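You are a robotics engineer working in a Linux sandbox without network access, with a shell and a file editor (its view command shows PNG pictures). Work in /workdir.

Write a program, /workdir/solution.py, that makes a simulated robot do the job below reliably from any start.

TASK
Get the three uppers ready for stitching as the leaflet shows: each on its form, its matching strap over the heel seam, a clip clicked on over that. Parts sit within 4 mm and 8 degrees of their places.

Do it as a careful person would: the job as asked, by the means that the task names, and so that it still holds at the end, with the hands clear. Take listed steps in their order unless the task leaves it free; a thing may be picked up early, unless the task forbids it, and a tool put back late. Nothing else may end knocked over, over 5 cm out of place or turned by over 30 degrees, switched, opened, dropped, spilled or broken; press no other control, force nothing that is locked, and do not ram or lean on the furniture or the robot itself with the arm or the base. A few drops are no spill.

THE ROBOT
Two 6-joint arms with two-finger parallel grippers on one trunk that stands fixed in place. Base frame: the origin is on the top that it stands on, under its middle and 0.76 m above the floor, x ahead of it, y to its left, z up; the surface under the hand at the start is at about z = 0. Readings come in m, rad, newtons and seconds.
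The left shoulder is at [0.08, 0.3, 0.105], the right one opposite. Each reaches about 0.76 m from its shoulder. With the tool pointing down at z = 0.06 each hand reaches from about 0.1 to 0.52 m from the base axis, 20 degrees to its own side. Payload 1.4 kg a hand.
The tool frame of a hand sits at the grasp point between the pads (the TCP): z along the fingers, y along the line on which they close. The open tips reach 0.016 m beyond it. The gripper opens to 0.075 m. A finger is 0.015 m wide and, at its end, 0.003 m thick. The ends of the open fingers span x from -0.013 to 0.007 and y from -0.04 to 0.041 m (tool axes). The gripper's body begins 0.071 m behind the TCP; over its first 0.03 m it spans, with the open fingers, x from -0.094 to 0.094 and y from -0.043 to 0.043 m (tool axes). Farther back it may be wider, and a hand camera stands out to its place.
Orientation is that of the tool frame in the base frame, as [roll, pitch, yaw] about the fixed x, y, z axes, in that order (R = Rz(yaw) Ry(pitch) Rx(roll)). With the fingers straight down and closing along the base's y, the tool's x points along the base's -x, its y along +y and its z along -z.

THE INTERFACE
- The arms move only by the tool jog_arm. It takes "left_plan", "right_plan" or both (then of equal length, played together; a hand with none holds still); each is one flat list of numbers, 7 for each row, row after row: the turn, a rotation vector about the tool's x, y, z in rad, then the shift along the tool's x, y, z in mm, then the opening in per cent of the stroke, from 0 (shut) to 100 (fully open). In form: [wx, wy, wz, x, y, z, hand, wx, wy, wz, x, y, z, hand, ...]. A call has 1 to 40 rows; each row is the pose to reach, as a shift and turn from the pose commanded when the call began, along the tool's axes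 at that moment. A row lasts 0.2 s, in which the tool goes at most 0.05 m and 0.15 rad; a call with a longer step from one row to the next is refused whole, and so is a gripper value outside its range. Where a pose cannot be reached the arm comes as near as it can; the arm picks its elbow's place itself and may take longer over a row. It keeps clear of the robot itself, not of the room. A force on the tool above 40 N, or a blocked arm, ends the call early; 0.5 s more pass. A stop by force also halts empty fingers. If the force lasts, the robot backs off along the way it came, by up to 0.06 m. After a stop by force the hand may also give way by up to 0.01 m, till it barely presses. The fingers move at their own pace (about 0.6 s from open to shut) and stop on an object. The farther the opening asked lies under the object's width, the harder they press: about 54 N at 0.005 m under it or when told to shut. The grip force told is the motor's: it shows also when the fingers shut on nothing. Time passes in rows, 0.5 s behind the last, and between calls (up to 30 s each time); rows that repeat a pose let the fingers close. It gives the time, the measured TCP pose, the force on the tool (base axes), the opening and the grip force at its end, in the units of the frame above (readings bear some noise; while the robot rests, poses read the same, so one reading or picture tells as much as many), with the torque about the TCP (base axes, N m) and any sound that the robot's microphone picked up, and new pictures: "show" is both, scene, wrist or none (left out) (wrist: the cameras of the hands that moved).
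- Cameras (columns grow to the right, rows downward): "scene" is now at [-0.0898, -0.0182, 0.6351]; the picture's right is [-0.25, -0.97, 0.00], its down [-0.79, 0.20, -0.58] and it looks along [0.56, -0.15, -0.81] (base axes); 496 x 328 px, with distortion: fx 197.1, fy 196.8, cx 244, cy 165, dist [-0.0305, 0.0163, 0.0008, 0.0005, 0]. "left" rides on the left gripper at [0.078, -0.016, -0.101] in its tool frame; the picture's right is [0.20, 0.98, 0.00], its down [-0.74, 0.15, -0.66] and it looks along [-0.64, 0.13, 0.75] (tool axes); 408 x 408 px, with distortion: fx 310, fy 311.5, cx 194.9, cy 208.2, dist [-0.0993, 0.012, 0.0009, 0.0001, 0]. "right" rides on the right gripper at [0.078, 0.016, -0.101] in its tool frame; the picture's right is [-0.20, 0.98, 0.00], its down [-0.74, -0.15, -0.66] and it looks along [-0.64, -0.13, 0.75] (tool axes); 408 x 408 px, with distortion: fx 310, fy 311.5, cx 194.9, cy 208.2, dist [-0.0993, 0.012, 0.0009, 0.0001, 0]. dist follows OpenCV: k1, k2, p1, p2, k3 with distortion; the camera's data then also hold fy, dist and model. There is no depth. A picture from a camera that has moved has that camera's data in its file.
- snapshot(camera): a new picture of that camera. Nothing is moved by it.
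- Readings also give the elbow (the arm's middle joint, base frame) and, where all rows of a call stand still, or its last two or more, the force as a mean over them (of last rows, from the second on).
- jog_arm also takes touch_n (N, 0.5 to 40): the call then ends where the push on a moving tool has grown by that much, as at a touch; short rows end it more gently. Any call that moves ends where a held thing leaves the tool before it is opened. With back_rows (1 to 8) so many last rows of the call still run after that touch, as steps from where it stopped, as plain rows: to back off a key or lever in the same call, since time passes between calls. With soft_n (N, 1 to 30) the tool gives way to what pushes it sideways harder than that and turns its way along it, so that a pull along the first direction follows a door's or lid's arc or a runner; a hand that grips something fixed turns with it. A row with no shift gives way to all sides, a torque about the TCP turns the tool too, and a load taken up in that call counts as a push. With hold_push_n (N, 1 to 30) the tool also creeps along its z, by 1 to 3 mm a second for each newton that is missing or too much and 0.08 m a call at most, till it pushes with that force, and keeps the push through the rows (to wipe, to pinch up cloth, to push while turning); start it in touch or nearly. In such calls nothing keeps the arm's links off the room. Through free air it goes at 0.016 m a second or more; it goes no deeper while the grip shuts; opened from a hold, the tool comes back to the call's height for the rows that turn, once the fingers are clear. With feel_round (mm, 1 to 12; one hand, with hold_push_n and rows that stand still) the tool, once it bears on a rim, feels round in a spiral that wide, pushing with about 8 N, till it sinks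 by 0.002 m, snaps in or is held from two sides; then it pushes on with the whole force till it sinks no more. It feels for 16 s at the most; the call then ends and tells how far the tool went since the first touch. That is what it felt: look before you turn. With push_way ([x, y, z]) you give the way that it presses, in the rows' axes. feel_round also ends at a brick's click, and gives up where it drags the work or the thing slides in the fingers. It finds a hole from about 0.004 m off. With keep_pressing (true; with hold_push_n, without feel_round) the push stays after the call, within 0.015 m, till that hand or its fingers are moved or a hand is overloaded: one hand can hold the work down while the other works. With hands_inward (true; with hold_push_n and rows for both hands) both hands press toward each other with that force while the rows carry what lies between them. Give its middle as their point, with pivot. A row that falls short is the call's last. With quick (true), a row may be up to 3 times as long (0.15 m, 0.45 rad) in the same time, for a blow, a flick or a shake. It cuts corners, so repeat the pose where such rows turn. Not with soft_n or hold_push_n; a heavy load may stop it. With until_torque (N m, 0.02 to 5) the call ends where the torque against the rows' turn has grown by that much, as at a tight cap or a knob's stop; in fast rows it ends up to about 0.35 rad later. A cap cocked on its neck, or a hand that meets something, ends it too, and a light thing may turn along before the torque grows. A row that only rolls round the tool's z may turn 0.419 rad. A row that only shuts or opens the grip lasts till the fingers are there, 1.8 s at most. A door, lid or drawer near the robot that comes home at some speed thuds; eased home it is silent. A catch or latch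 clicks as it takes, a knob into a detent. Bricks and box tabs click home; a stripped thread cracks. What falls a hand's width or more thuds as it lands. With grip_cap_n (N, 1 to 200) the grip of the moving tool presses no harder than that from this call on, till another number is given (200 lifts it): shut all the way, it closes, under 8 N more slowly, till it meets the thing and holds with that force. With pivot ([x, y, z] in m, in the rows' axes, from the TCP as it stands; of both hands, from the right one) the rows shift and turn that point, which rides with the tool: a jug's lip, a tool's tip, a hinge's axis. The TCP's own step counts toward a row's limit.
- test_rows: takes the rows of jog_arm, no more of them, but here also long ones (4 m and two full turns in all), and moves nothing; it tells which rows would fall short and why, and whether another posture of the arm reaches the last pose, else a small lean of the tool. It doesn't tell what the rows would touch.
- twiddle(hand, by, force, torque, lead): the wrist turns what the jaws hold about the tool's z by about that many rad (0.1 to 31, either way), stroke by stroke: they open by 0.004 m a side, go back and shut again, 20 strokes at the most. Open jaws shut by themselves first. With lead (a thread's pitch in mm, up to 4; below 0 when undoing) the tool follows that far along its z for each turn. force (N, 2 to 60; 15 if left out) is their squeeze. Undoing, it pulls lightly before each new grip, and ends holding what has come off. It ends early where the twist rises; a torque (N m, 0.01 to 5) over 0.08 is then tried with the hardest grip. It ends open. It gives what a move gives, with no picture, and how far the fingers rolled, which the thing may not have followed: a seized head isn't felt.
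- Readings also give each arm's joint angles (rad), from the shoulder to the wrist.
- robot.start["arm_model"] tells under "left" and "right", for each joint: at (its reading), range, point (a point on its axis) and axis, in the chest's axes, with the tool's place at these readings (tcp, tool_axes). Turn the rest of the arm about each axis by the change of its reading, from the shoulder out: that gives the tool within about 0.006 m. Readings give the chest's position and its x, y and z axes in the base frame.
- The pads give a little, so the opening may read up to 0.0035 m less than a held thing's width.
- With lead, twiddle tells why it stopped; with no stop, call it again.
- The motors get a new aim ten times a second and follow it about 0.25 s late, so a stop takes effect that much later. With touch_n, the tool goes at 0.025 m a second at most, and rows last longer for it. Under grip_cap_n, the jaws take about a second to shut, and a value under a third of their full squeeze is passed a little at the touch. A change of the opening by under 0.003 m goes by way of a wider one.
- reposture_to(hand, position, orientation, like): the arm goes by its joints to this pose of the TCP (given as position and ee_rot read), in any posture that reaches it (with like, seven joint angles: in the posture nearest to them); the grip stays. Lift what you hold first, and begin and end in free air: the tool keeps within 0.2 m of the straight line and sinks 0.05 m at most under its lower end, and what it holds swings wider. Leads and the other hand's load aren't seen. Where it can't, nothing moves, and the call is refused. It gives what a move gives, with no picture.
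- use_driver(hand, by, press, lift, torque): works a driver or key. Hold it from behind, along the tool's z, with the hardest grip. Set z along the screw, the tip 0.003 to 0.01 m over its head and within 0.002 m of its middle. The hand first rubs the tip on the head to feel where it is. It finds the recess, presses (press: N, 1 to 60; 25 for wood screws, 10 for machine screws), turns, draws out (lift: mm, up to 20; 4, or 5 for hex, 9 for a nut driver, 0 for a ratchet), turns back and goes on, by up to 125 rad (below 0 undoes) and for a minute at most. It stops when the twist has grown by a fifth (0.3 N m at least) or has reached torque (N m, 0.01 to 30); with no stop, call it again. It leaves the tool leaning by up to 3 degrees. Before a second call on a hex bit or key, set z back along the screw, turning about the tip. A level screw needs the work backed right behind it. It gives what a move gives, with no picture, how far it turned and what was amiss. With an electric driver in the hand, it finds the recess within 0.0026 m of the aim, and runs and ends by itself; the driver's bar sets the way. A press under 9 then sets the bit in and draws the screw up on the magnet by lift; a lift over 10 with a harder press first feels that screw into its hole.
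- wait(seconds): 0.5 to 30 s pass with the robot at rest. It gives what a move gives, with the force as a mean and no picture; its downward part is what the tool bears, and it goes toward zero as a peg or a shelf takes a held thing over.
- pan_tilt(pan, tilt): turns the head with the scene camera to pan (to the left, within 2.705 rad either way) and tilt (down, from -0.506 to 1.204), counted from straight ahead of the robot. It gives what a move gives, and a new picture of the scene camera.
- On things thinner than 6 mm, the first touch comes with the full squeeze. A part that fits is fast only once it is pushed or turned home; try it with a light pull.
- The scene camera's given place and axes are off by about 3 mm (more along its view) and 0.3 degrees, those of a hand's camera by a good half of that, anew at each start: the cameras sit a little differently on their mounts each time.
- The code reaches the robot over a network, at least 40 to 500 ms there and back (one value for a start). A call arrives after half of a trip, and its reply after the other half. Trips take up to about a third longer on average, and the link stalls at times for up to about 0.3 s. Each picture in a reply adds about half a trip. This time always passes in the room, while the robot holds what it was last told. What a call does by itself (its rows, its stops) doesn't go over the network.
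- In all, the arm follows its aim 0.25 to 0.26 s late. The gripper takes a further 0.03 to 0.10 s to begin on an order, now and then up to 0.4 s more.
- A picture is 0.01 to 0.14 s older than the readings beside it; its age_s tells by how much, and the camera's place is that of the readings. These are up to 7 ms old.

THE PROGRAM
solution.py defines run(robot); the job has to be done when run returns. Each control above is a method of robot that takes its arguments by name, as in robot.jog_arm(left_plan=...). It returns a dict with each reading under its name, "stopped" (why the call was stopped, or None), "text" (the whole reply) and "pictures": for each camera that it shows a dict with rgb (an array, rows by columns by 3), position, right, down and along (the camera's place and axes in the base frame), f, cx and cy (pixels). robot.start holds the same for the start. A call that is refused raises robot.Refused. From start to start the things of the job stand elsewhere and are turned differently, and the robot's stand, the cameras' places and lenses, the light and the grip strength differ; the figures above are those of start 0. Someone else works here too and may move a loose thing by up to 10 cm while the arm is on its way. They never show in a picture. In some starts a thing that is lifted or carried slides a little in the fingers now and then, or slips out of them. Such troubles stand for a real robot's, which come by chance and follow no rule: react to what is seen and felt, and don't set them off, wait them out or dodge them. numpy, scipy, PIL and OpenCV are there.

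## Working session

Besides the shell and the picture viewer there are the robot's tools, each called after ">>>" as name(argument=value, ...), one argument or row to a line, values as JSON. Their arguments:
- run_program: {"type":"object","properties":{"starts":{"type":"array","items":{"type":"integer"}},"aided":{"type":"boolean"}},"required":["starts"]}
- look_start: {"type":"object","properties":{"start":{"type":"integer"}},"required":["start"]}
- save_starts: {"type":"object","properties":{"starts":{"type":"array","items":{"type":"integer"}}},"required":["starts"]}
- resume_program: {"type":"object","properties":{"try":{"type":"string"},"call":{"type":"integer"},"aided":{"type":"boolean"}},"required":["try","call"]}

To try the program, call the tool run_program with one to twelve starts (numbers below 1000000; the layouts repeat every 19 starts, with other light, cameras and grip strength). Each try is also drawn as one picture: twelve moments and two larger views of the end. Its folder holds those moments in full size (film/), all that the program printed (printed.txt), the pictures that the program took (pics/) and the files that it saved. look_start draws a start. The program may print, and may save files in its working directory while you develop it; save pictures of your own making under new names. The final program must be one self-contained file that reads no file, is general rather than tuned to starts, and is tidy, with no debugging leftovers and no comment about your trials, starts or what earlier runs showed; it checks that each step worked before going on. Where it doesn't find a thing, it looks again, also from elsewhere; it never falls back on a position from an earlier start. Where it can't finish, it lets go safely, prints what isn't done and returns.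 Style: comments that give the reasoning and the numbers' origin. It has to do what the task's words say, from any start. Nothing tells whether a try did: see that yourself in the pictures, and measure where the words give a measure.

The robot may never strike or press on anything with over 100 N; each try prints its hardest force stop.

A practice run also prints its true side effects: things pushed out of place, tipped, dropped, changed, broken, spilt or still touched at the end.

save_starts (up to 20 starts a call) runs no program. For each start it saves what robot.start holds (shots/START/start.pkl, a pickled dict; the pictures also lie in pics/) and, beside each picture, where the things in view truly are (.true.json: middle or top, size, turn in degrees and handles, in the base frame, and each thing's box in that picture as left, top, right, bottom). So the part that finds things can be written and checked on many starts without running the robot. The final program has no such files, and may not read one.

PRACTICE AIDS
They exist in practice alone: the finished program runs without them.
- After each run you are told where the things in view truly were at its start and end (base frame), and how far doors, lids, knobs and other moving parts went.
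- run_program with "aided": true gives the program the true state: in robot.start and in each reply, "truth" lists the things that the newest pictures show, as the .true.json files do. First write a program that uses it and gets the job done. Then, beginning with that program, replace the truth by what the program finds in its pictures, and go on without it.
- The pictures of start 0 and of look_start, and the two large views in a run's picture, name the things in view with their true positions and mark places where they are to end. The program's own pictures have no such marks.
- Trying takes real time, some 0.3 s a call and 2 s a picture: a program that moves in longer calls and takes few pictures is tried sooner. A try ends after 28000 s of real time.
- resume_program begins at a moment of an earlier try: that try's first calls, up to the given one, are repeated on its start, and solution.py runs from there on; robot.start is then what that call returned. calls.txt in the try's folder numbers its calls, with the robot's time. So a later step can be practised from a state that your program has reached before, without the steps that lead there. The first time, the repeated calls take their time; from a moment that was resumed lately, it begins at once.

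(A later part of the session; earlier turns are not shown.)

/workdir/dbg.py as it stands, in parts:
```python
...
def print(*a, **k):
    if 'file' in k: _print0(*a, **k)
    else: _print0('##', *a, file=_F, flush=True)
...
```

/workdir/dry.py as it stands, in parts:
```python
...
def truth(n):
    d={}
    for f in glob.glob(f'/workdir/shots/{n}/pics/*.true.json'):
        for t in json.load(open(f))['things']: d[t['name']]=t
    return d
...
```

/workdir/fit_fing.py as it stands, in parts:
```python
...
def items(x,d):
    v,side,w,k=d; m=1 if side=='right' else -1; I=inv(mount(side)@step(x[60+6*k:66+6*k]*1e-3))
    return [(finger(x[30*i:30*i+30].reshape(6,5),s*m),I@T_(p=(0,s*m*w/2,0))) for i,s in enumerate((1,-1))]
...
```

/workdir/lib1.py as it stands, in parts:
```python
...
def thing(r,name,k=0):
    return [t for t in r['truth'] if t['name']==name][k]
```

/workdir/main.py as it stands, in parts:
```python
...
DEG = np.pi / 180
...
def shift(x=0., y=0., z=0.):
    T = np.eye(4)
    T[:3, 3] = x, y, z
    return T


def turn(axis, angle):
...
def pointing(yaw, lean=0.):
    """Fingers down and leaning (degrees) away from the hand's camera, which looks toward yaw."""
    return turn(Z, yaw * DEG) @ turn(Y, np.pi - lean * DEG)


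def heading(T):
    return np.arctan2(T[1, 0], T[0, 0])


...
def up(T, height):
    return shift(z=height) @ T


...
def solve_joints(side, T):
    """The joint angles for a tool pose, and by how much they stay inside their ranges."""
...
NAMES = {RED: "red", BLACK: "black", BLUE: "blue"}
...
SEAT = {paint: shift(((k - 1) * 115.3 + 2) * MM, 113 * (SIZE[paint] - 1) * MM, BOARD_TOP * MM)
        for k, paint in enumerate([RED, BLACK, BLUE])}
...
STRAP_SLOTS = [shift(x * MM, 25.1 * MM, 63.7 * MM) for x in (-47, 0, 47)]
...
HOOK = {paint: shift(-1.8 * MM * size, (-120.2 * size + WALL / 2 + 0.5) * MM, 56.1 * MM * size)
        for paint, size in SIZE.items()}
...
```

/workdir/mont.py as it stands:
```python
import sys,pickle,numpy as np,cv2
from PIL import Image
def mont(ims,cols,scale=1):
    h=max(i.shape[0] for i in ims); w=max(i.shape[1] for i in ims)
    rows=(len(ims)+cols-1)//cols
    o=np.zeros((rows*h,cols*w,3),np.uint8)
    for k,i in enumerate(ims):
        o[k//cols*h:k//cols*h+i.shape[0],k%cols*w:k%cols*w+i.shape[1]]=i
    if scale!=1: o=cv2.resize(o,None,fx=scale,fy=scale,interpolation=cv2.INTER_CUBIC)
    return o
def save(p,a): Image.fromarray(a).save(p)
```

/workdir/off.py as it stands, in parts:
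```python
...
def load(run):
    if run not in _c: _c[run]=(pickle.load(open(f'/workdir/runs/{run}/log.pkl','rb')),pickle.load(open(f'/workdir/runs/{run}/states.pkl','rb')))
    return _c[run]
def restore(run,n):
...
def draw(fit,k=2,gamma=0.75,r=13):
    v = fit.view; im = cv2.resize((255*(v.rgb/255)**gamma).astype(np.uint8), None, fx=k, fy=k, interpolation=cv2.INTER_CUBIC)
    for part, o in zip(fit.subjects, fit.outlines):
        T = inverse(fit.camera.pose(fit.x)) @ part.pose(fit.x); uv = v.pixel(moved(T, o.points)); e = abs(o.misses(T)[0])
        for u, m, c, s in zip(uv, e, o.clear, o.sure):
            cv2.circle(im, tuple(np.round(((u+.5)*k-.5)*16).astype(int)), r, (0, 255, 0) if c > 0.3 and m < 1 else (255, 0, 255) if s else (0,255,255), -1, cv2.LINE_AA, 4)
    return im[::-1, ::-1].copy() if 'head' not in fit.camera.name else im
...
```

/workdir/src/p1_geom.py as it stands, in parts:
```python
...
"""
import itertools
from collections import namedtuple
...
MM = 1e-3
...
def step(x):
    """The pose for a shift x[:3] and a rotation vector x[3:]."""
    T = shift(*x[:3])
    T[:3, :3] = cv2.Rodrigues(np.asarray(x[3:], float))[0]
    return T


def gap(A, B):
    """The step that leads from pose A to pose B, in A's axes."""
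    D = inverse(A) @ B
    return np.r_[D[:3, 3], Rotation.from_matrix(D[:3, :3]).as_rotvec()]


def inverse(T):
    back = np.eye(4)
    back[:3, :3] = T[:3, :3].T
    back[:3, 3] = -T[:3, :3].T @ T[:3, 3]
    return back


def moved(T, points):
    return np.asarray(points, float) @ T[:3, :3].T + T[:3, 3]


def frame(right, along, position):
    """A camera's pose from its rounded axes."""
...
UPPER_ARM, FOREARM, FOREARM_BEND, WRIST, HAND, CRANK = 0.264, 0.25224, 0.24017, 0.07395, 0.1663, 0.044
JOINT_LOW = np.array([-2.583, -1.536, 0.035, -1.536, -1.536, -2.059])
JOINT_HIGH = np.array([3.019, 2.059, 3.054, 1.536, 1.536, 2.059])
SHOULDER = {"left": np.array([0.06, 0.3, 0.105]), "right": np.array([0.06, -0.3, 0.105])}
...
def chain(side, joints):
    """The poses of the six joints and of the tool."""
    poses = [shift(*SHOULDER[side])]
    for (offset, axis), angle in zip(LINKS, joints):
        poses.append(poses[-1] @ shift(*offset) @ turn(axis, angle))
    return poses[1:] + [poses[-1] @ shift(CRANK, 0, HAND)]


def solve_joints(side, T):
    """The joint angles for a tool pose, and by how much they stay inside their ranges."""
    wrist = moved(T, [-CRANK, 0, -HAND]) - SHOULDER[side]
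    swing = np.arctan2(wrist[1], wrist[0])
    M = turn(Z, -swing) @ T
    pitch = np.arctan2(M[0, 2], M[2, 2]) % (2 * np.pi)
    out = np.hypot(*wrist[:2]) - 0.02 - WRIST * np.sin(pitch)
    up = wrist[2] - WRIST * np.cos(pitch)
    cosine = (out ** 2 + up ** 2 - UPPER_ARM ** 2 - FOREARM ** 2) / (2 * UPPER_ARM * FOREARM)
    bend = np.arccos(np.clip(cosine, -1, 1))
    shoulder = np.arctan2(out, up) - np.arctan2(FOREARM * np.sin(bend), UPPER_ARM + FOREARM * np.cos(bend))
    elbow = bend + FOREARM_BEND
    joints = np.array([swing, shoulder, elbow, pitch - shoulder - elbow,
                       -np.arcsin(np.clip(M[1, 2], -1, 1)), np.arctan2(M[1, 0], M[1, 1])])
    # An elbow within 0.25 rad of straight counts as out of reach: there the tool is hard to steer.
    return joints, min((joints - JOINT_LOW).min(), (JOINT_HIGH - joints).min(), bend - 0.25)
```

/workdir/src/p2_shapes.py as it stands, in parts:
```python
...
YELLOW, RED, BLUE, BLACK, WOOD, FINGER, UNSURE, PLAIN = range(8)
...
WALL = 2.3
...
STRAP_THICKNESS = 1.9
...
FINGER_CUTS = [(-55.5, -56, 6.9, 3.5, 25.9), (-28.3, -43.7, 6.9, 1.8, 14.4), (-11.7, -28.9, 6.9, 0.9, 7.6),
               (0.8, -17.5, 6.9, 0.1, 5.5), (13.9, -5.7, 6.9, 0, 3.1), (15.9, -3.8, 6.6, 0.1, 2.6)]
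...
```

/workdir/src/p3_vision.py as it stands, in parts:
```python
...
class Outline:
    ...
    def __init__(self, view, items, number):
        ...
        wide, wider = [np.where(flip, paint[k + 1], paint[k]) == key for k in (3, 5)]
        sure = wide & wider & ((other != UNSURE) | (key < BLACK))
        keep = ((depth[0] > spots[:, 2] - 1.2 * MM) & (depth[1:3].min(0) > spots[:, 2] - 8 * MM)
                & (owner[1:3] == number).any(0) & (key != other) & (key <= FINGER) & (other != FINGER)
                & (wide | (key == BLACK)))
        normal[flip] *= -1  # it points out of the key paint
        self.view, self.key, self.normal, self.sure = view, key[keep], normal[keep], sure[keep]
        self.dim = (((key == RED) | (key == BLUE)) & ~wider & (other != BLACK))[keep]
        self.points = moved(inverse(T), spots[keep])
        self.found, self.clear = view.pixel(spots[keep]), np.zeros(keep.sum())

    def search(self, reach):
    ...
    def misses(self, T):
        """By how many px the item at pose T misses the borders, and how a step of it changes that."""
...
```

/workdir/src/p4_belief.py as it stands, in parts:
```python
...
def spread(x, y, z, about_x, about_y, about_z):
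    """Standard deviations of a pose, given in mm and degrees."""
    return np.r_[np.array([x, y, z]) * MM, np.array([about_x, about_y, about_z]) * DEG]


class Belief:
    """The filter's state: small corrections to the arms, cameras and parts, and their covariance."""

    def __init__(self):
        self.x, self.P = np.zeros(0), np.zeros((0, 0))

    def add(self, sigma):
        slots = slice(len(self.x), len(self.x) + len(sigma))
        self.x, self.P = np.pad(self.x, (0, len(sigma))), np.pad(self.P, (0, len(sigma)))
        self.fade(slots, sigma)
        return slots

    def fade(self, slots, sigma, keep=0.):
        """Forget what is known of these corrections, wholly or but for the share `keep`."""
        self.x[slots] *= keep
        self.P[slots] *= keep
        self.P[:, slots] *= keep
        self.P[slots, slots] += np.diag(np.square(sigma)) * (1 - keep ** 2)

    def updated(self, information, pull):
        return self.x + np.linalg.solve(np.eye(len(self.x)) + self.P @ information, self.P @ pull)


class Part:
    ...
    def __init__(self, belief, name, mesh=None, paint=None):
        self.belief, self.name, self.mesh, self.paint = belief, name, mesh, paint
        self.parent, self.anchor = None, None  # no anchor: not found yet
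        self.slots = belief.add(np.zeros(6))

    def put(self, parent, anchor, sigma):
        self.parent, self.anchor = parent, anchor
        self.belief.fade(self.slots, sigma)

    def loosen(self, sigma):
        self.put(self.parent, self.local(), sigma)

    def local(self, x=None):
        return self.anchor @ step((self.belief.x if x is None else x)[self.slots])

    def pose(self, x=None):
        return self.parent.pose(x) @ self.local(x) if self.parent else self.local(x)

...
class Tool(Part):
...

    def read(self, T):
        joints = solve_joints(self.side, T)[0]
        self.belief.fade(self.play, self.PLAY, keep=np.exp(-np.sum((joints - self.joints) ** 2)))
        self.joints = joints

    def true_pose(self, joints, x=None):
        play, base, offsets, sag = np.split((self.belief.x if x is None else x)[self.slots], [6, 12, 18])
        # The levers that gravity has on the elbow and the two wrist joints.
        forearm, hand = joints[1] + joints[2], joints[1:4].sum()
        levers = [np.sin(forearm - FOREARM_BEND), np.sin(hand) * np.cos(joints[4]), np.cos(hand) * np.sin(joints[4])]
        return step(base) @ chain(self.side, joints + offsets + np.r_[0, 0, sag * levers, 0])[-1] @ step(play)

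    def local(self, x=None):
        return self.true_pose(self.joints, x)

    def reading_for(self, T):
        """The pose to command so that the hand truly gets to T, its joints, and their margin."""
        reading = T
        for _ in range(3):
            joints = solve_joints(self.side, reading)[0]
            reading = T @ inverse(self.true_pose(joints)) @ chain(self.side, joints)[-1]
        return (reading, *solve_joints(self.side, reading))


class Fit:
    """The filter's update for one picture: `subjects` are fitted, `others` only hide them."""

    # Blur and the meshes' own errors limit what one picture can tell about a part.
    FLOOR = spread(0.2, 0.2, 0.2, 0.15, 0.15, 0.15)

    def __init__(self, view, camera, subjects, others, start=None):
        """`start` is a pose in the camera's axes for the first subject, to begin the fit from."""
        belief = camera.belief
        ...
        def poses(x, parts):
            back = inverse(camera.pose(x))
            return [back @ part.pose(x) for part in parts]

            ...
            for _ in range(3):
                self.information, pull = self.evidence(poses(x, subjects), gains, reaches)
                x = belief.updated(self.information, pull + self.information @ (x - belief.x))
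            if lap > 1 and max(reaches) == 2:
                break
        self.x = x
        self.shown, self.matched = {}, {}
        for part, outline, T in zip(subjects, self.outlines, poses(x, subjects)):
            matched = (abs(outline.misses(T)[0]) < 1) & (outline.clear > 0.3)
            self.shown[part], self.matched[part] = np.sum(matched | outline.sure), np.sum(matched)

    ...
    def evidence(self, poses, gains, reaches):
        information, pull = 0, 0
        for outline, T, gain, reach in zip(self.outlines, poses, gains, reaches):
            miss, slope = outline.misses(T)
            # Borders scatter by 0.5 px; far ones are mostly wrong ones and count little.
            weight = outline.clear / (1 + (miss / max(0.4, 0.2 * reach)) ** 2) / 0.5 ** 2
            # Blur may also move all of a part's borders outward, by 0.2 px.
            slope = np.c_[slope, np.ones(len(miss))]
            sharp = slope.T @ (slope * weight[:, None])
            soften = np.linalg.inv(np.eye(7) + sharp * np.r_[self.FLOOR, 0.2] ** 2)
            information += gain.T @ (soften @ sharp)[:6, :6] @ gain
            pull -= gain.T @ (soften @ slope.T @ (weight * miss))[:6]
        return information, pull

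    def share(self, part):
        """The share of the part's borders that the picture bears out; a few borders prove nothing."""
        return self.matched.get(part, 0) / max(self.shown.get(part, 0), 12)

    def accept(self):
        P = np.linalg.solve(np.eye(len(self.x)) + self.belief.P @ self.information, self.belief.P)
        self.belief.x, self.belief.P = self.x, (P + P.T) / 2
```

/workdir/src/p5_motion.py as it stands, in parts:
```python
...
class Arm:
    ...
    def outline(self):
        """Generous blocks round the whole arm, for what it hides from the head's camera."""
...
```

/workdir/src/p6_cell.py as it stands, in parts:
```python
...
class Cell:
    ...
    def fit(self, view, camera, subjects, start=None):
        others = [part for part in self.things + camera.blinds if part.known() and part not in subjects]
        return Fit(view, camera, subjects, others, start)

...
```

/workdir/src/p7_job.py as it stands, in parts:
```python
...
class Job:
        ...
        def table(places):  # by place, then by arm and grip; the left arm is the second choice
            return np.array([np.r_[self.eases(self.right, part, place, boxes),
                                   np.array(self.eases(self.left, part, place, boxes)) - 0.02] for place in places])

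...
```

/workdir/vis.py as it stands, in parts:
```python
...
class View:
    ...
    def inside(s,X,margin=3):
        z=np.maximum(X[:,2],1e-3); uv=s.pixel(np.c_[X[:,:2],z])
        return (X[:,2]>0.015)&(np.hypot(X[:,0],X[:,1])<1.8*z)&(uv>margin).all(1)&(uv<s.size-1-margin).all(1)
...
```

View /workdir/v/a.png

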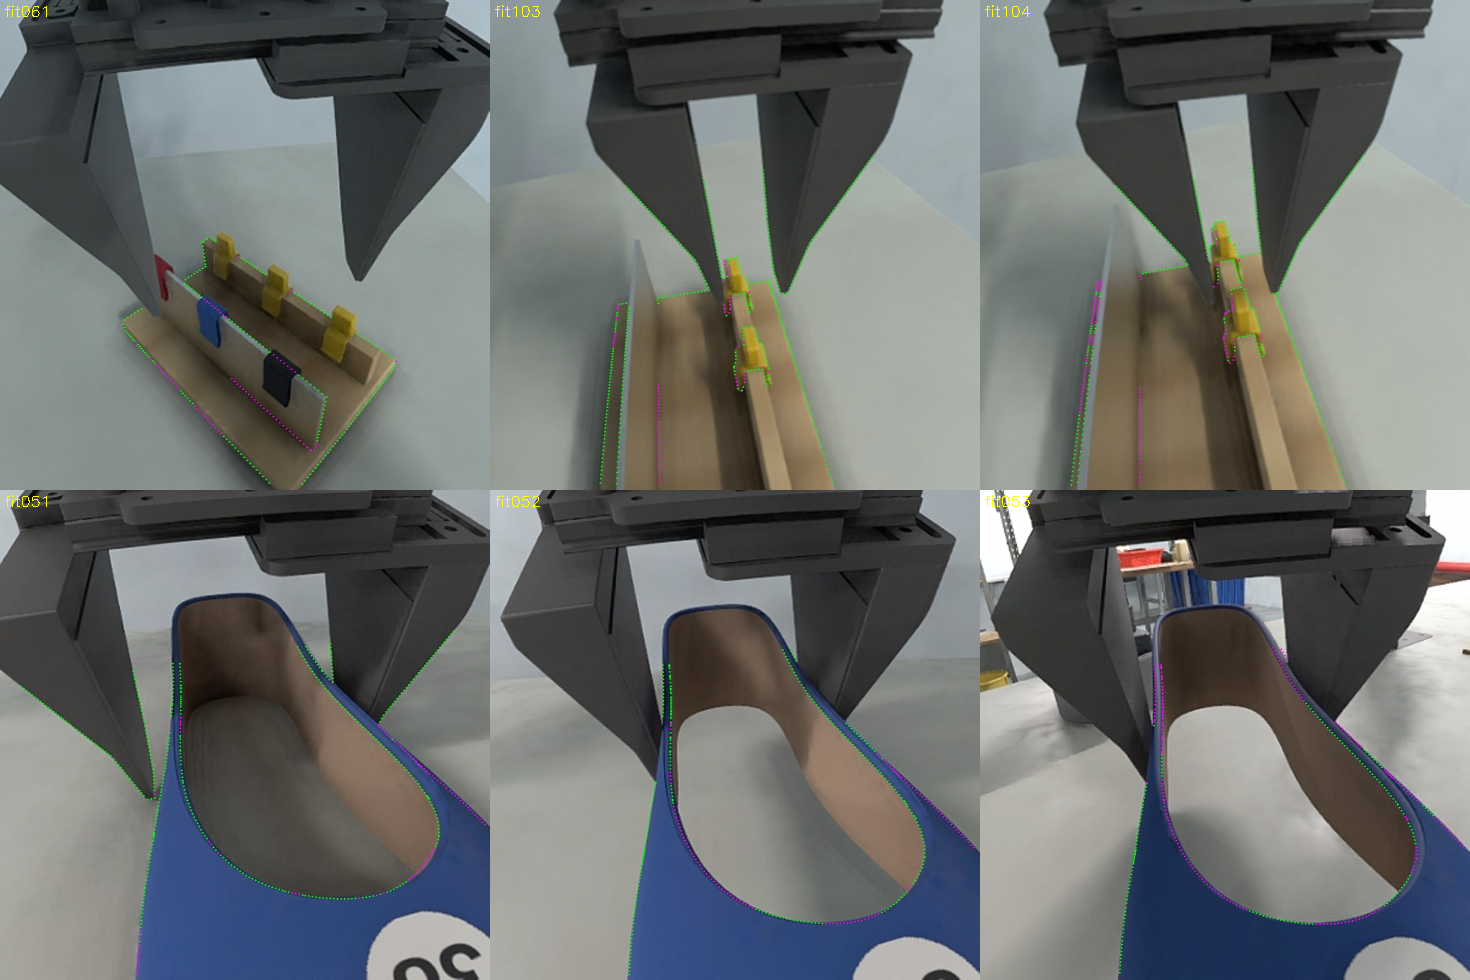

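```bash
cd /workdir && cat dry.py | head -70; cat > t7.py <<'E'
from main import *
import json,glob
for n in range(19):
    tr={}
    for f in glob.glob(f'shots/{n}/pics/*.true.json'):
        d=json.load(open(f))
        for t in (d if isinstance(d,list) else d.get('things',[])): tr[t['name']]=t
    if n==0: print(list(tr.items())[:2])
    break
E
python3 t7.py
```

```text
"""Dry run with an ideal arm and no vision: checks logic, reach and routes."""
import sys,pickle,json,glob,time,numpy as np
import main as M
from main import *
np.set_printoptions(precision=0,suppress=True,linewidth=200)
def truth(n):
    d={}
    for f in glob.glob(f'/workdir/shots/{n}/pics/*.true.json'):
        for t in json.load(open(f))['things']: d[t['name']]=t
    return d
class R:
    class Refused(Exception): pass
    def __init__(s,n):
        s.start=pickle.load(open(f'/workdir/shots/{n}/start.pkl','rb')); s.r={k:v for k,v in s.start.items() if k!='pictures'}; s.rows=0; s.calls=0; s.worst=[]; s.carry=[]
    def pan_tilt(s,**k): return dict(s.r,pictures={'scene':None})
    def snapshot(s,camera): return {'pictures':{camera:None}}
    def jog_arm(s,**k):
        side='right' if 'right_plan' in k else 'left'; rows=np.reshape(k[side+'_plan'],(-1,7)); arm=s.cell.arms[side]; T0=P=arm.reading; s.calls+=1
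        assert len(rows)<=40
        for r in rows:
            T=T0@step(np.r_[r[3:6]*MM,r[:3]]); d=apart(P,T); P=T; s.rows+=1
            if d[0]>0.05 or d[1]>0.15: raise s.Refused(f'step {d*1e3}')
            if solve_joints(side,T)[1]<-0.001: print('   unreachable row',T[:3,3]*1e3,solve_joints(side,T)[1].round(3))
            if len(rows)>10:
                pts=moved(T,arm.body_points(arm.held,arm.held.local() if arm.held else None))
                B=s.cell.obstacles(arm.held); c=np.array([clearance(pts,[b]) for b in B]); s.worst.append((c.min(),f'c{s.calls} box{np.unravel_index(c.argmin(),c.shape)[0]} pt{np.unravel_index(c.argmin(),c.shape)[1]} {T[:3,3]*1e3}'))
                if arm.held: s.carry.append(T[2,3])
        s.r[side+'_position']=T[:3,3]; s.r[side+'_ee_rot']=Rotation.from_matrix(T[:3,:3]).as_euler('xyz')
        o=rows[-1,6]/100*0.075
        s.r[side+'_grip_width']=o if o>0 else s.part.kind.thickness
        s.r['heard']='snap' if arm.held and arm.held.kind is CLIP_KIND and arm.held.pose()[2,3]<0.073 and arm.held.pose()[2,3]>0.06 and len(rows)==1 else None
        return dict(s.r,stopped=None)
def dry(n,verbose=False):
    t=truth(n); r=R(n); job=Job(r); cell=r.cell=job.cell
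    if 'strap holder' not in t: t['strap holder']={1:dict(centre=[.255,-.675],yaw=-55),6:dict(centre=[.24,-.62],yaw=-90),11:dict(centre=[.2,-.63],yaw=-80),18:dict(centre=[.2,-.63],yaw=-110)}[n]
    if 'red moulded upper' not in t: t['red moulded upper']=dict(centre=[.42,-.6],yaw=-170)
    def P(k): return shift(*t[k]['centre'][:2])@turn(Z,t[k]['yaw']*DEG)
    if 'leaflet' not in t or 'strap holder' not in t or any(f'{v} moulded upper' not in t for v in NAMES.values()): print(n,'missing',[k for k in ['leaflet','strap holder']+[f'{v} moulded upper' for v in NAMES.values()] if k not in t]); return
    def find(*parts):
        for p in parts:
            T=shift(*(np.array(t['leaflet']['centre'][:2])+[-.255,-.012]))@turn(Z,-90*DEG) if p is cell.board else P('strap holder') if p is cell.holder else P(NAMES[p.paint]+' moulded upper')
            p.put(None,T,ON_TABLE)
        for a in cell.arms.values(): a.park()
    cell.find=find; cell.snap=lambda arm:setattr(cell,'view',None); cell.look=lambda arm,*w,**k:(setattr(cell,'view',None),[])[1]; cell.search=lambda *a:True
    job.relocate=lambda *a,**k:None
    def seek(arm,part,slots): part.put(cell.holder,STRAP_SLOTS[[BLACK,BLUE,RED].index(part.paint)],ON_EDGE)
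    job.seek_along=seek
    out=[]; plan=job.plan
    def pl(part,goals,stops):
        a,g,p=plan(part,goals,stops); r.part=part
        if not any(p is q for q in goals): out.append(f'{part.name} by {a.side[0]} via {p.base.name if p.base else p.pose()[:2,3]*1e3} {heading(p.pose())/DEG:.0f}')
        if abs(g[2,1])>0.01: out.append(f'slant {part.name} {np.arcsin(g[2,1])/DEG:.0f}')
        return a,g,p
    job.plan=pl
    M.print=lambda *a,**k: out.append(a[0]) if a[0].startswith(('Trying','Not')) else None
    t0=time.time()
    try: job.work()
    except Trouble as e: out.append('FAIL '+str(e))
    w=sorted(r.worst)[0]
    print(n,f'{time.time()-t0:.0f}s calls {r.calls} rows {r.rows} clear {w[0]*1e3:.0f}@{w[1]} carryz {np.mean(r.carry)*1e3:.0f}/{np.max(r.carry)*1e3:.0f}',' | '.join(list(dict.fromkeys(out))[:6]),flush=True)
if __name__=='__main__':
    for n in sys.argv[1:] or range(19): dry(int(n))
[('red moulded upper', {'name': 'red moulded upper', 'centre': [0.389, -0.581, 0.027], 'size': [0.077, 0.232, 0.055], 'yaw': -158.0, 'tilt': 0, 'foot_top_z': [0.0, 0.055]}), ('red folded strap', {'name': 'red folded strap', 'centre': [0.25, -0.627, 0.043], 'size': [0.015, 0.011, 0.046], 'yaw': -94.0, 'tilt': 0, 'foot_top_z': [0.02, 0.066]})]
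```

```bash
cd /workdir && cat > lay.py <<'E'
from main import *
from dry import truth
EXTRA={1:dict(centre=[.255,-.675],yaw=-55),6:dict(centre=[.24,-.62],yaw=-90),11:dict(centre=[.059,-.611],yaw=-122),18:dict(centre=[.266,-.609],yaw=-76)}
def layout(n):
    t=truth(n); h=t.get('strap holder',EXTRA.get(n))
    L=np.array(t['leaflet']['centre'][:2])
    bx=0.34 if L[0]>0.57 else 0.29; by=min((-0.229,-0.28,-0.33,-0.38),key=lambda y:abs(y-(L[1]-0.012)))
    return shift(bx,by)@turn(Z,-90*DEG), shift(*h['centre'][:2])@turn(Z,h['yaw']*DEG)
E
cat > t7.py <<'E'
from lay import *
def rng(T,side,h=0.03):
    ok=[l for l in range(-70,71,5) if min(solve_joints('right',up(T@pointing(side,l),z))[1] for z in (0,h))>0.06]
    out=[];s=None
    for l in range(-70,76,5):
        if l in ok and s is None: s=l
        if l not in ok and s is not None: out.append(f'{s}..{l-5}'); s=None
    return ','.join(out) or '-'
for n in range(19):
    B,H=layout(n)
    print(n,B[:2,3],H[:2,3].round(2),round(heading(H)/DEG),'holder A',rng(up(H@STRAP_SLOTS[2],0.005),0),'B',rng(up(H@STRAP_SLOTS[2],0.005),180),*[f'| {NAMES[p]} A {rng(up(B@SEAT[p]@HOOK[p],0.005),0)} B {rng(up(B@SEAT[p]@HOOK[p],0.005),180)}' for p in SEAT])
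E
python3 t7.py
```

```text
0 [ 0. -0.] [ 0. -1.] -94 holder A 0..70 B - | red A -70..-35 B -20..70 | black A -70..10 B -30..55 | blue A -35..45 B -65..20
1 [ 0. -0.] [ 0. -1.] -55 holder A 10..70 B - | red A -70..10 B -30..55 | black A -40..40 B -60..25 | blue A -20..70 B -70..-15
2 [ 0. -0.] [ 0. -1.] -61 holder A 15..70 B - | red A -65..25 B -40..40 | black A -30..55 B -70..10 | blue A -15..70 B -70..-40
3 [ 0. -0.] [ 0. -1.] -93 holder A -10..70 B - | red A -60..-50 B -20..70 | black A -70..5 B -25..40 | blue A -25..30 B -45..5
4 [ 0. -0.] [ 0. -1.] -52 holder A -10..70 B - | red A -70..-10 B -25..70 | black A -55..25 B -45..35 | blue A -30..60 B -70..5
5 [ 0. -0.] [ 0. -1.] -118 holder A -15..70 B -70..-25 | red A -70..-35 B -20..70 | black A -70..10 B -30..55 | blue A -35..45 B -65..20
6 [ 0. -0.] [ 0. -1.] -90 holder A 5..70 B - | red A -70..-10 B -25..70 | black A -55..25 B -45..35 | blue A -30..60 B -70..5
7 [ 0. -0.] [ 0. -1.] -87 holder A -5..70 B - | red A -70..-10 B -25..70 | black A -55..25 B -45..35 | blue A -30..60 B -70..5
8 [ 0. -0.] [ 0. -1.] -58 holder A 0..70 B - | red A -70..-35 B -20..70 | black A -70..10 B -30..55 | blue A -35..45 B -65..20
9 [ 0. -0.] [ 0. -1.] -68 holder A -5..70 B - | red A -70..-35 B -20..70 | black A -70..10 B -30..55 | blue A -35..45 B -65..20
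10 [ 0. -0.] [ 0. -0.] -111 holder A -15..70 B -65..-35 | red A -70..-10 B -25..70 | black A -55..25 B -45..35 | blue A -30..60 B -70..5
11 [ 0. -0.] [ 0. -1.] -122 holder A -5..70 B - | red A -70..0 B -25..50 | black A -30..25 B -40..5 | blue A -20..70 B -70..-20
12 [ 0. -0.] [ 0. -1.] -95 holder A -10..70 B - | red A -70..-35 B -20..70 | black A -70..10 B -30..55 | blue A -35..45 B -65..20
13 [ 0. -0.] [ 0. -1.] -98 holder A -10..70 B - | red A -70..-35 B -20..70 | black A -70..10 B -30..55 | blue A -35..45 B -65..20
14 [ 0. -0.] [ 0. -1.] -127 holder A -5..70 B -70..-10 | red A -70..-20 B -25..70 | black A -35..10 B -30..20 | blue A -25..55 B -70..-5
15 [ 0. -0.] [ 0. -1.] -80 holder A -15..70 B - | red A -70..-35 B -20..70 | black A -70..10 B -30..55 | blue A -35..45 B -65..20
16 [ 0. -0.] [ 0. -1.] -117 holder A -5..70 B -70..-10 | red A -70..-35 B -20..70 | black A -70..10 B -30..55 | blue A -35..45 B -65..20
17 [ 0. -0.] [ 0. -1.] -103 holder A -15..70 B - | red A -60..-50 B -20..70 | black A -70..5 B -25..40 | blue A -25..30 B -45..5
18 [ 0. -0.] [ 0. -1.] -76 holder A 5..70 B - | red A -70..10 B -30..55 | black A -40..40 B -60..25 | blue A -20..70 B -70..-15
```

```bash
cd /workdir && cat > t7.py <<'E'
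from off import *
ims=[]
for run,n0,n in [('015_start15',99,100),('014_start0',100,101)]:
    try: cell,view,cam,subs=restore(run,n0)
    except Exception as e: print(run,e); continue
    f=cell.fit(view,cam,subs); f.accept(); up_=cell.uppers[BLACK]; st=cell.straps[RED]
    print('strap vs hook before',gap(HOOK[BLACK],st.local())*U)
    rel=inverse(st.pose())@up_.pose()
    cell,view,cam,subs=restore(run,n); up_=cell.uppers[BLACK]; st=cell.straps[RED]
    print('grip in strap axes',gap(np.eye(4),inverse(st.local()))*U, 'tool z',inverse(st.local())[:3,2].round(2)*100)
    best=None
    for tilt in (0,-4,-8):
      for dz in (0,-4,-8):
        cell,view,cam,subs=restore(run,n); up_=cell.uppers[BLACK]; st=cell.straps[RED]
        up_.put(None,st.pose()@shift(z=dz*MM)@turn(X,tilt*DEG)@rel,spread(4,4,4,4,4,4))
        f=cell.fit(view,cam,[up_,st,cell.board])
        if best is None or f.share(up_)>best[0]: best=(f.share(up_),f.share(st),gap(HOOK[BLACK],inverse(up_.pose(f.x))@st.pose(f.x))*U,draw(f,2))
    print(best[:3]); ims.append(best[3])
save('v/a.png',mont(ims,2))
E
python3 t7.py
```

```text
strap vs hook before [-0.3  0.  -0.5  0.2  0.1 -0.8]
grip in strap axes [   3.4   -0.     7.9 -179.3   -0.    15.6] tool z [-17.   0. -99.]
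(np.float64(1.0), np.float64(0.8043478260869565), array([-1.7, -0.9, 12.2,  2.8, -1.2, -2.4]))
strap vs hook before [-1.4  0.2 -1.1  0.   0.  -1.6]
grip in strap axes [   3.5    0.     5.3 -179.3   -0.    15.6] tool z [-17.   0. -99.]
(np.float64(0.9915966386554622), np.float64(0.9736842105263158), array([-1.5,  0. , -1. ,  1.7,  0.5, -1.3]))
```

View /workdir/v/a.png

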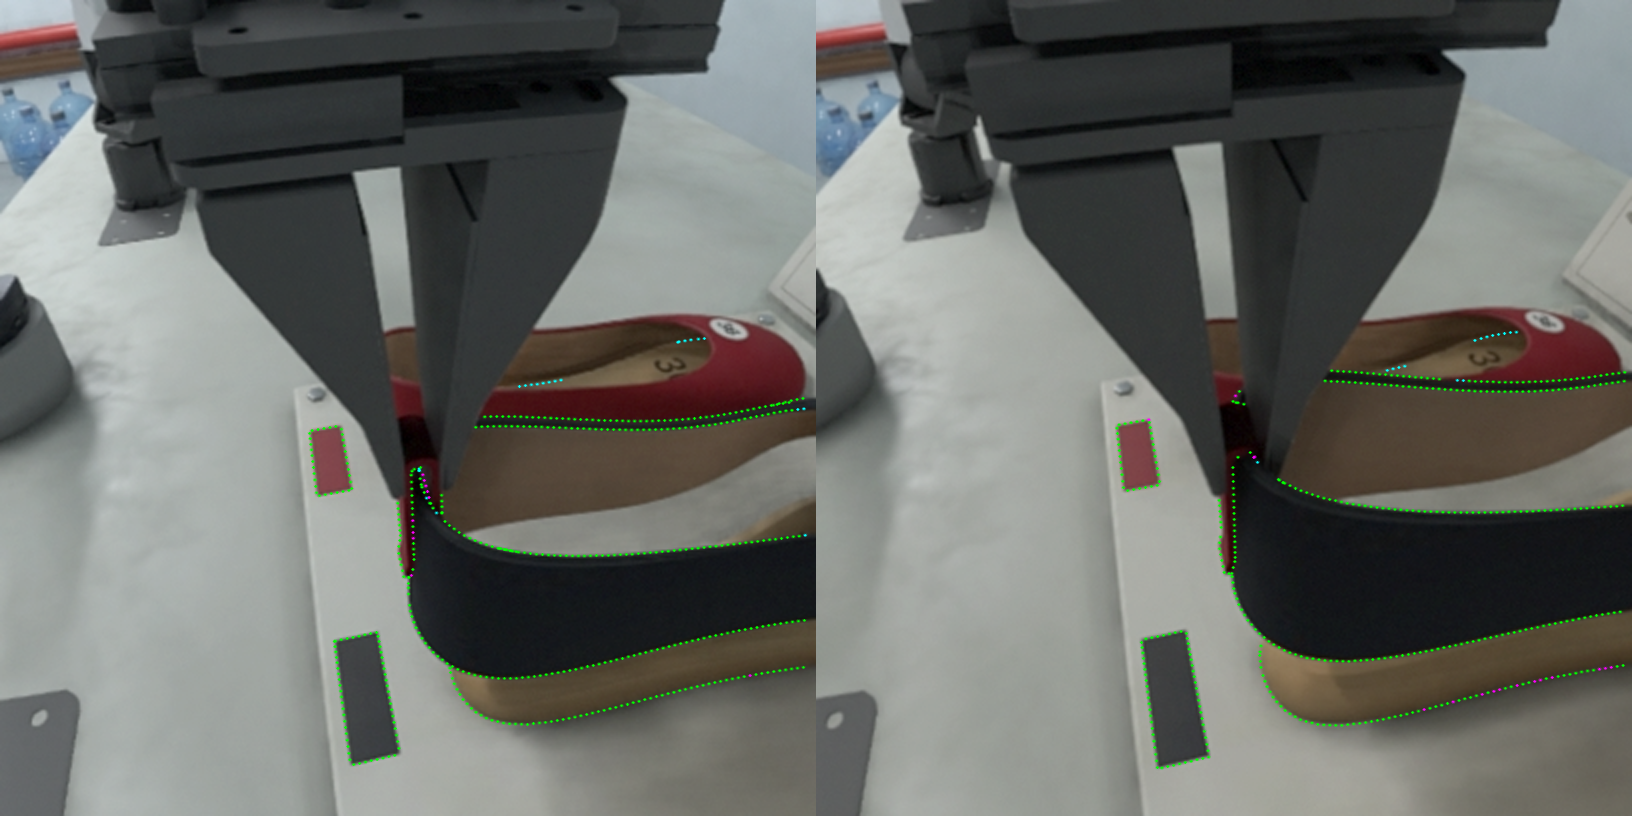

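```bash
cd /workdir && mkdir -p bak && cp -r src bak/src015 && cp dry.py bak/dry015.py && rm -rf runs/00[1-3]* runs/00[5-9]* runs/01[0-3]*
python3 - <<'E'
def sub(f,a,b):
    s=open(f).read(); assert s.count(a)==1,(f,a,s.count(a)); open(f,'w').write(s.replace(a,b))
def between(f,a,b,new):
    s=open(f).read(); i=s.index(a); j=s.index(b,i) if b else len(s); open(f,'w').write(s[:i]+new+s[j:])
f='src/p1_geom.py'
sub(f,'''def moved(T, points):
    return np.asarray(points, float) @ T[:3, :3].T + T[:3, 3]
''','''def moved(T, points):
    """Points carried by a pose, or by each of a stack of poses."""
    offset = T[:3, 3] if T.ndim == 2 else T[..., None, :3, 3]
    return np.asarray(points, float) @ T[..., :3, :3].swapaxes(-1, -2) + offset
''')
between(f,'def solve_joints',None,'''def solve_joints(side, T):
    """The joint angles for a tool pose, or for each of a stack of poses."""
    x, y, z = np.moveaxis(T[..., :3, :] @ [-CRANK, 0, -HAND, 1] - SHOULDER[side], -1, 0)  # the wrist
    swing = np.arctan2(y, x)
    pitch = np.arctan2(np.cos(swing) * T[..., 0, 2] + np.sin(swing) * T[..., 1, 2], T[..., 2, 2]) % (2 * np.pi)
    aside = [np.cos(swing) * T[..., 1, axis] - np.sin(swing) * T[..., 0, axis] for axis in (X, Y, Z)]
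    out, high = np.hypot(x, y) - 0.02 - WRIST * np.sin(pitch), z - WRIST * np.cos(pitch)
    bend = np.arccos(np.clip((out ** 2 + high ** 2 - UPPER_ARM ** 2 - FOREARM ** 2) / (2 * UPPER_ARM * FOREARM), -1, 1))
    shoulder = np.arctan2(out, high) - np.arctan2(FOREARM * np.sin(bend), UPPER_ARM + FOREARM * np.cos(bend))
    elbow = bend + FOREARM_BEND
    return np.stack([swing, shoulder, elbow, pitch - shoulder - elbow,
                     -np.arcsin(np.clip(aside[Z], -1, 1)), np.arctan2(aside[X], aside[Y])], -1)


def joint_margin(joints):
    """By how much the joints stay inside their ranges."""
    return np.minimum(joints - JOINT_LOW, JOINT_HIGH - joints).min(-1)


''')
sub(f,'''JOINT_LOW = np.array([-2.583, -1.536, 0.035, -1.536, -1.536, -2.059])
''','''# An elbow within 0.25 rad of straight counts as out of reach: there the tool is hard to steer.
JOINT_LOW = np.array([-2.583, -1.536, FOREARM_BEND + 0.25, -1.536, -1.536, -2.059])
''')
f='src/p4_belief.py'
sub(f,'''class Belief:''','''def in_axes(T, sigma):
    """A spread along the base's axes, as it counts along those of pose T."""
    return np.sqrt(sigma.reshape(2, 3) ** 2 @ T[:3, :3] ** 2).ravel()


class Belief:''')
sub(f,'''        self.parent, self.anchor = None, None  # no anchor: not found yet
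''','''        self.parent, self.anchor = None, None  # no anchor: not found yet, or lost
        self.lost_at = None
''')
sub(f,'''    def loosen(self, sigma):
        self.put(self.parent, self.local(), sigma)
''','''    def loosen(self, sigma):
        self.put(self.parent, self.local(), sigma)

    def lose(self):
        self.lost_at, self.parent, self.anchor = self.pose(), None, None
''')
between(f,'    def read(self, T):','class Fit:','''    def read(self, T):
        joints = solve_joints(self.side, T)
        self.belief.fade(self.play, self.PLAY, keep=np.exp(-np.sum((joints - self.joints) ** 2)))
        self.joints = joints

    def errors(self, joints, x=None):
        """The poses of the play and of the base, and how far each joint is off its reading."""
        play, base, offsets, sag = np.split((self.belief.x if x is None else x)[self.slots], [6, 12, 18])
        # The levers that gravity has on the elbow and the two wrist joints.
        forearm, hand, roll = joints[..., 1:3].sum(-1), joints[..., 1:4].sum(-1), joints[..., 4]
        levers = np.zeros_like(joints)
        levers[..., 2:5] = np.stack([np.sin(forearm - FOREARM_BEND), np.sin(hand) * np.cos(roll),
                                     np.cos(hand) * np.sin(roll)], -1)
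        return step(play), step(base), offsets + np.r_[0, 0, sag, 0] * levers

    def true_pose(self, joints, x=None):
        play, base, off = self.errors(joints, x)
        return base @ chain(self.side, joints + off)[-1] @ play

    def local(self, x=None):
        return self.true_pose(self.joints, x)

    def joints_for(self, T):
        """The joint readings at which the hand truly is at pose T, or at each of a stack of poses."""
        play, base, _ = self.errors(self.joints)
        joints = solve_joints(self.side, inverse(base) @ T @ inverse(play))
        return joints - self.errors(joints)[2]


''')
sub(f,'''            matched = (abs(outline.misses(T)[0]) < 1) & (outline.clear > 0.3)''','''            matched = (abs(outline.misses(T)[0]) < outline.slack) & (outline.clear > 0.3)''')
sub(f,'''            weight = outline.clear / (1 + (miss / max(0.4, 0.2 * reach)) ** 2) / 0.5 ** 2''','''            weight = outline.clear / (1 + (miss / outline.slack / max(0.4, 0.2 * reach)) ** 2) / (0.5 * outline.slack) ** 2''')
f='src/p3_vision.py'
sub(f,'''        self.points = moved(inverse(T), spots[keep])
''','''        self.points = moved(inverse(T), spots[keep])
        self.slack = np.maximum(1, 0.35 * MM * view.focal[0] / spots[keep, 2])  # px; the meshes are true to 0.35 mm
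''')
E
cat > src/p4b_kinds.py <<'E'
# --------------------------------------------------------------------------------- handling

# How far a part may be from where it was last seen, by what it rests on.
ON_TABLE = spread(6, 6, 0.3, 0.2, 0.2, 3)        # flat, but it may have been nudged
ON_FORM = spread(0.7, 0.7, 0.15, 0.1, 0.1, 0.4)  # an upper has 1.5 mm of play round its form
ON_EDGE = spread(2, 0.5, 0.3, 2, 1, 1.5)         # straps and clips slide along what they hang on
FALLEN = spread(3, 3, 0.4, 1, 1, 5)              # a strap or clip that lies on something level
LET_GO = spread(1.5, 1.5, 2, 2, 2, 2)
ASTRAY = spread(5, 5, 6, 6, 6, 4)

# A strap's fold rests on the rim, at the seam: half a wall in from the heel's outside and 0.5 mm
# more, since the wall curves away under its edges.  The clip rests on the fold.
HOOK = {paint: shift(-1.8 * MM * size, (-120.2 * size + WALL / 2 + 0.5) * MM, 56.1 * MM * size)
        for paint, size in SIZE.items()}
CLIP_SEAT = shift(z=STRAP_THICKNESS * MM)

STROKE = 0.075
# The hand's pose in the part's axes, the part's width there, the opening to come with, and a cost
# that ranks the grips; one more move of a part costs 1.
Grip = namedtuple("Grip", "pose span opening cost")


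def pinches(lowest, thickness, width):
    """Grips on a strap's or clip's top, with the fingertips' lower corner at this height of it (all mm).

    Those across the width and those that lean far are for a part that has fallen."""
    grips = []
    for yaw, lean in itertools.product((0, 180, 90, 270), range(-70, 71, 5)):
        T = pointing(yaw, lean) @ shift(1.5 * MM, 0, -10 * MM)  # on the middle of the pads' last 12 mm
        T = up(T, lowest * MM - moved(T, MM * np.array([(-3.8, 0, 15.9), (6.6, 0, 15.9)]))[:, 2].min())
        span = (width if yaw % 180 else thickness) * MM
        grips.append(Grip(T, span, span + 14 * MM, abs(lean - 10) / 100 + 0.3 * (yaw % 180 > 0)))
    return grips


# Across an upper's waist, low down where the walls are upright, with the camera behind the heel or
# the toe.  Far out the arm can only come at a slant.
WAIST_GRIPS = [Grip(shift(0, -0.035, 0.023) @ turn(Y, slant * DEG) @ pointing(yaw, lean), 0.054, STROKE,
                    abs(lean - 8) / 100 + abs(slant) / 20 + 0.1 * (yaw < 0))
               for yaw in (90, -90) for lean in (8, 0, 16, -8, 22) for slant in (0, 8, -8, 15, -15, 22, -22)]

# How each kind of part is handled.  To clear what is under the fingers, a grip may be taken up to
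# `give` higher, and the part let go up to `fall` higher.  The hand looks from the heights in `hovers`
# before it takes the part, and from each (height, way back from the toe) in `approach` before it
# lowers it in strides.  `slip` is how it may shift in the fingers, `rests` how it can lie on the table.
Kind = namedtuple("Kind", "grips give fall hovers approach stride slip rests")
UPPER_KIND = Kind(WAIST_GRIPS, 16 * MM, 16 * MM, (0.065, 0.042), [(0.035, 0), (0.018, 0)], 4 * MM,
                  spread(0.5, 2, 3, 2.5, 1.5, 1.5), [np.eye(4)])
# The long leg goes down outside the heel first and then comes in, till the short one is over the rim.
STRAP_KIND = Kind(pinches(-10, 8.4, 15), 5 * MM, 13 * MM, (0.04, 0.018), [(0.057, 0.006), (0.028, 0.004), (0.027, 0)],
                  2.5 * MM, spread(0.4, 0.3, 2, 1.5, 3, 1.5),
                  [turn(Y, 90 * DEG), turn(Y, -90 * DEG), turn(X, 88.5 * DEG), turn(X, -93 * DEG)])
# The pads take the tab and stay 2.8 mm clear of the bow.
CLIP_KIND = Kind(pinches(4.5, 4.9, 12), 5 * MM, 5 * MM, (0.04, 0.016), [(0.035, 0), (0.02, 0)],
                 2 * MM, spread(0.4, 0.3, 2, 1.5, 3, 1.5),
                 [turn(Y, 90 * DEG), turn(X, 95 * DEG), turn(X, 105 * DEG), np.eye(4)])


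def resting(part, T, height=0.):
    """Pose T, raised or lowered till the part stands on a surface of this height."""
    return up(T, height - moved(T, part.mesh.points)[:, 2].min())


# ------------------------------------------------------------------------------------- room

def lattice(x, y, z):
    """Points about 25 mm apart on the surface of a block (mm)."""
    axes = [np.linspace(low, high, int((high - low) / 25) + 2) for low, high in (x, y, z)]
    points = np.array(list(itertools.product(*axes)))
    return MM * points[((points == points.min(0)) | (points == points.max(0))).any(1)]


# The fingers' rail, the gripper's body with the camera, and the wrist (tool axes).
BODY = np.vstack([lattice((-60, 14), (-62, 62), (-75, -55)), lattice((-94, 94), (-43, 43), (-120, -71)),
                  lattice((-85, 0), (-40, 40), (-220, -150))])


@functools.cache
def finger_points(span, opening):
    """Points round the room that the fingers sweep between these two widths (tool axes)."""
    cuts = np.array(FINGER_CUTS) * MM
    z = np.linspace(cuts[0, 0], cuts[-1, 0], 30)
    low, high, inner, outer = [np.interp(z, cuts[:, 0], column) for column in cuts[:, 1:].T]
    edges = [(k, x) for k in range(30) for x in np.linspace(low[k], high[k], 5 if k == 29 else 2)]
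    return np.array([(x, way * y, z[k]) for k, x in edges for way in (1, -1)
                     for y in np.linspace(span / 2 + inner[k], opening / 2 + outer[k] + MM, 6)])


def clearance(points, boxes):
    """Each point's distance from the nearest box (pose, low corner, high corner); negative inside."""
    least = np.full(points.shape[:-1], np.inf)
    for T, low, high in boxes:
        local = moved(inverse(T), points)
        out = np.maximum(low - local, local - high)
        least = np.minimum(least, np.linalg.norm(np.maximum(out, 0), axis=-1) + np.minimum(out.max(-1), 0))
    return least


class Relief:
    """The height of the things over each square millimetre of the table."""

    CORNER, SIZE = np.array([-0.2, -1.]), np.array([1000, 1700])

    def __init__(self, things):
        self.exact = np.zeros(self.SIZE[::-1], np.float32)
        faces = np.vstack([moved(thing.pose(), thing.mesh.points)[thing.mesh.faces] for thing in things])
        faces = faces[np.cross(faces[:, 1] - faces[:, 0], faces[:, 2] - faces[:, 0])[:, 2] > 0]
        tops = faces[..., 2].max(1)
        for k in np.argsort(tops):
            cv2.fillConvexPoly(self.exact, self.squares(faces[k]), tops[k])
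        self.widened = cv2.dilate(self.exact, np.ones((25, 25)))  # to close the gaps between BODY's points

    def squares(self, points):
        return np.clip(np.round((points[..., :2] - self.CORNER) / MM), 0, self.SIZE - 1).astype(np.int32)

    def under(self, points, widened=False):
        column, row = np.moveaxis(self.squares(points), -1, 0)
        return (self.widened if widened else self.exact)[row, column]

    def lift(self, T, fingers):
        """How much higher a hand at T must be for its fingers to clear things by 1 mm, its body by 8."""
        fingers, body = moved(T, fingers), moved(T, BODY)
        return np.maximum(np.maximum((self.under(fingers) - fingers[..., 2]).max(-1) + MM, 0),
                          (self.under(body, True) - body[..., 2]).max(-1) + 8 * MM)


E
sed -i 's/^import itertools/import functools\nimport itertools/' src/p1_geom.py
```

```text
(no output)
```

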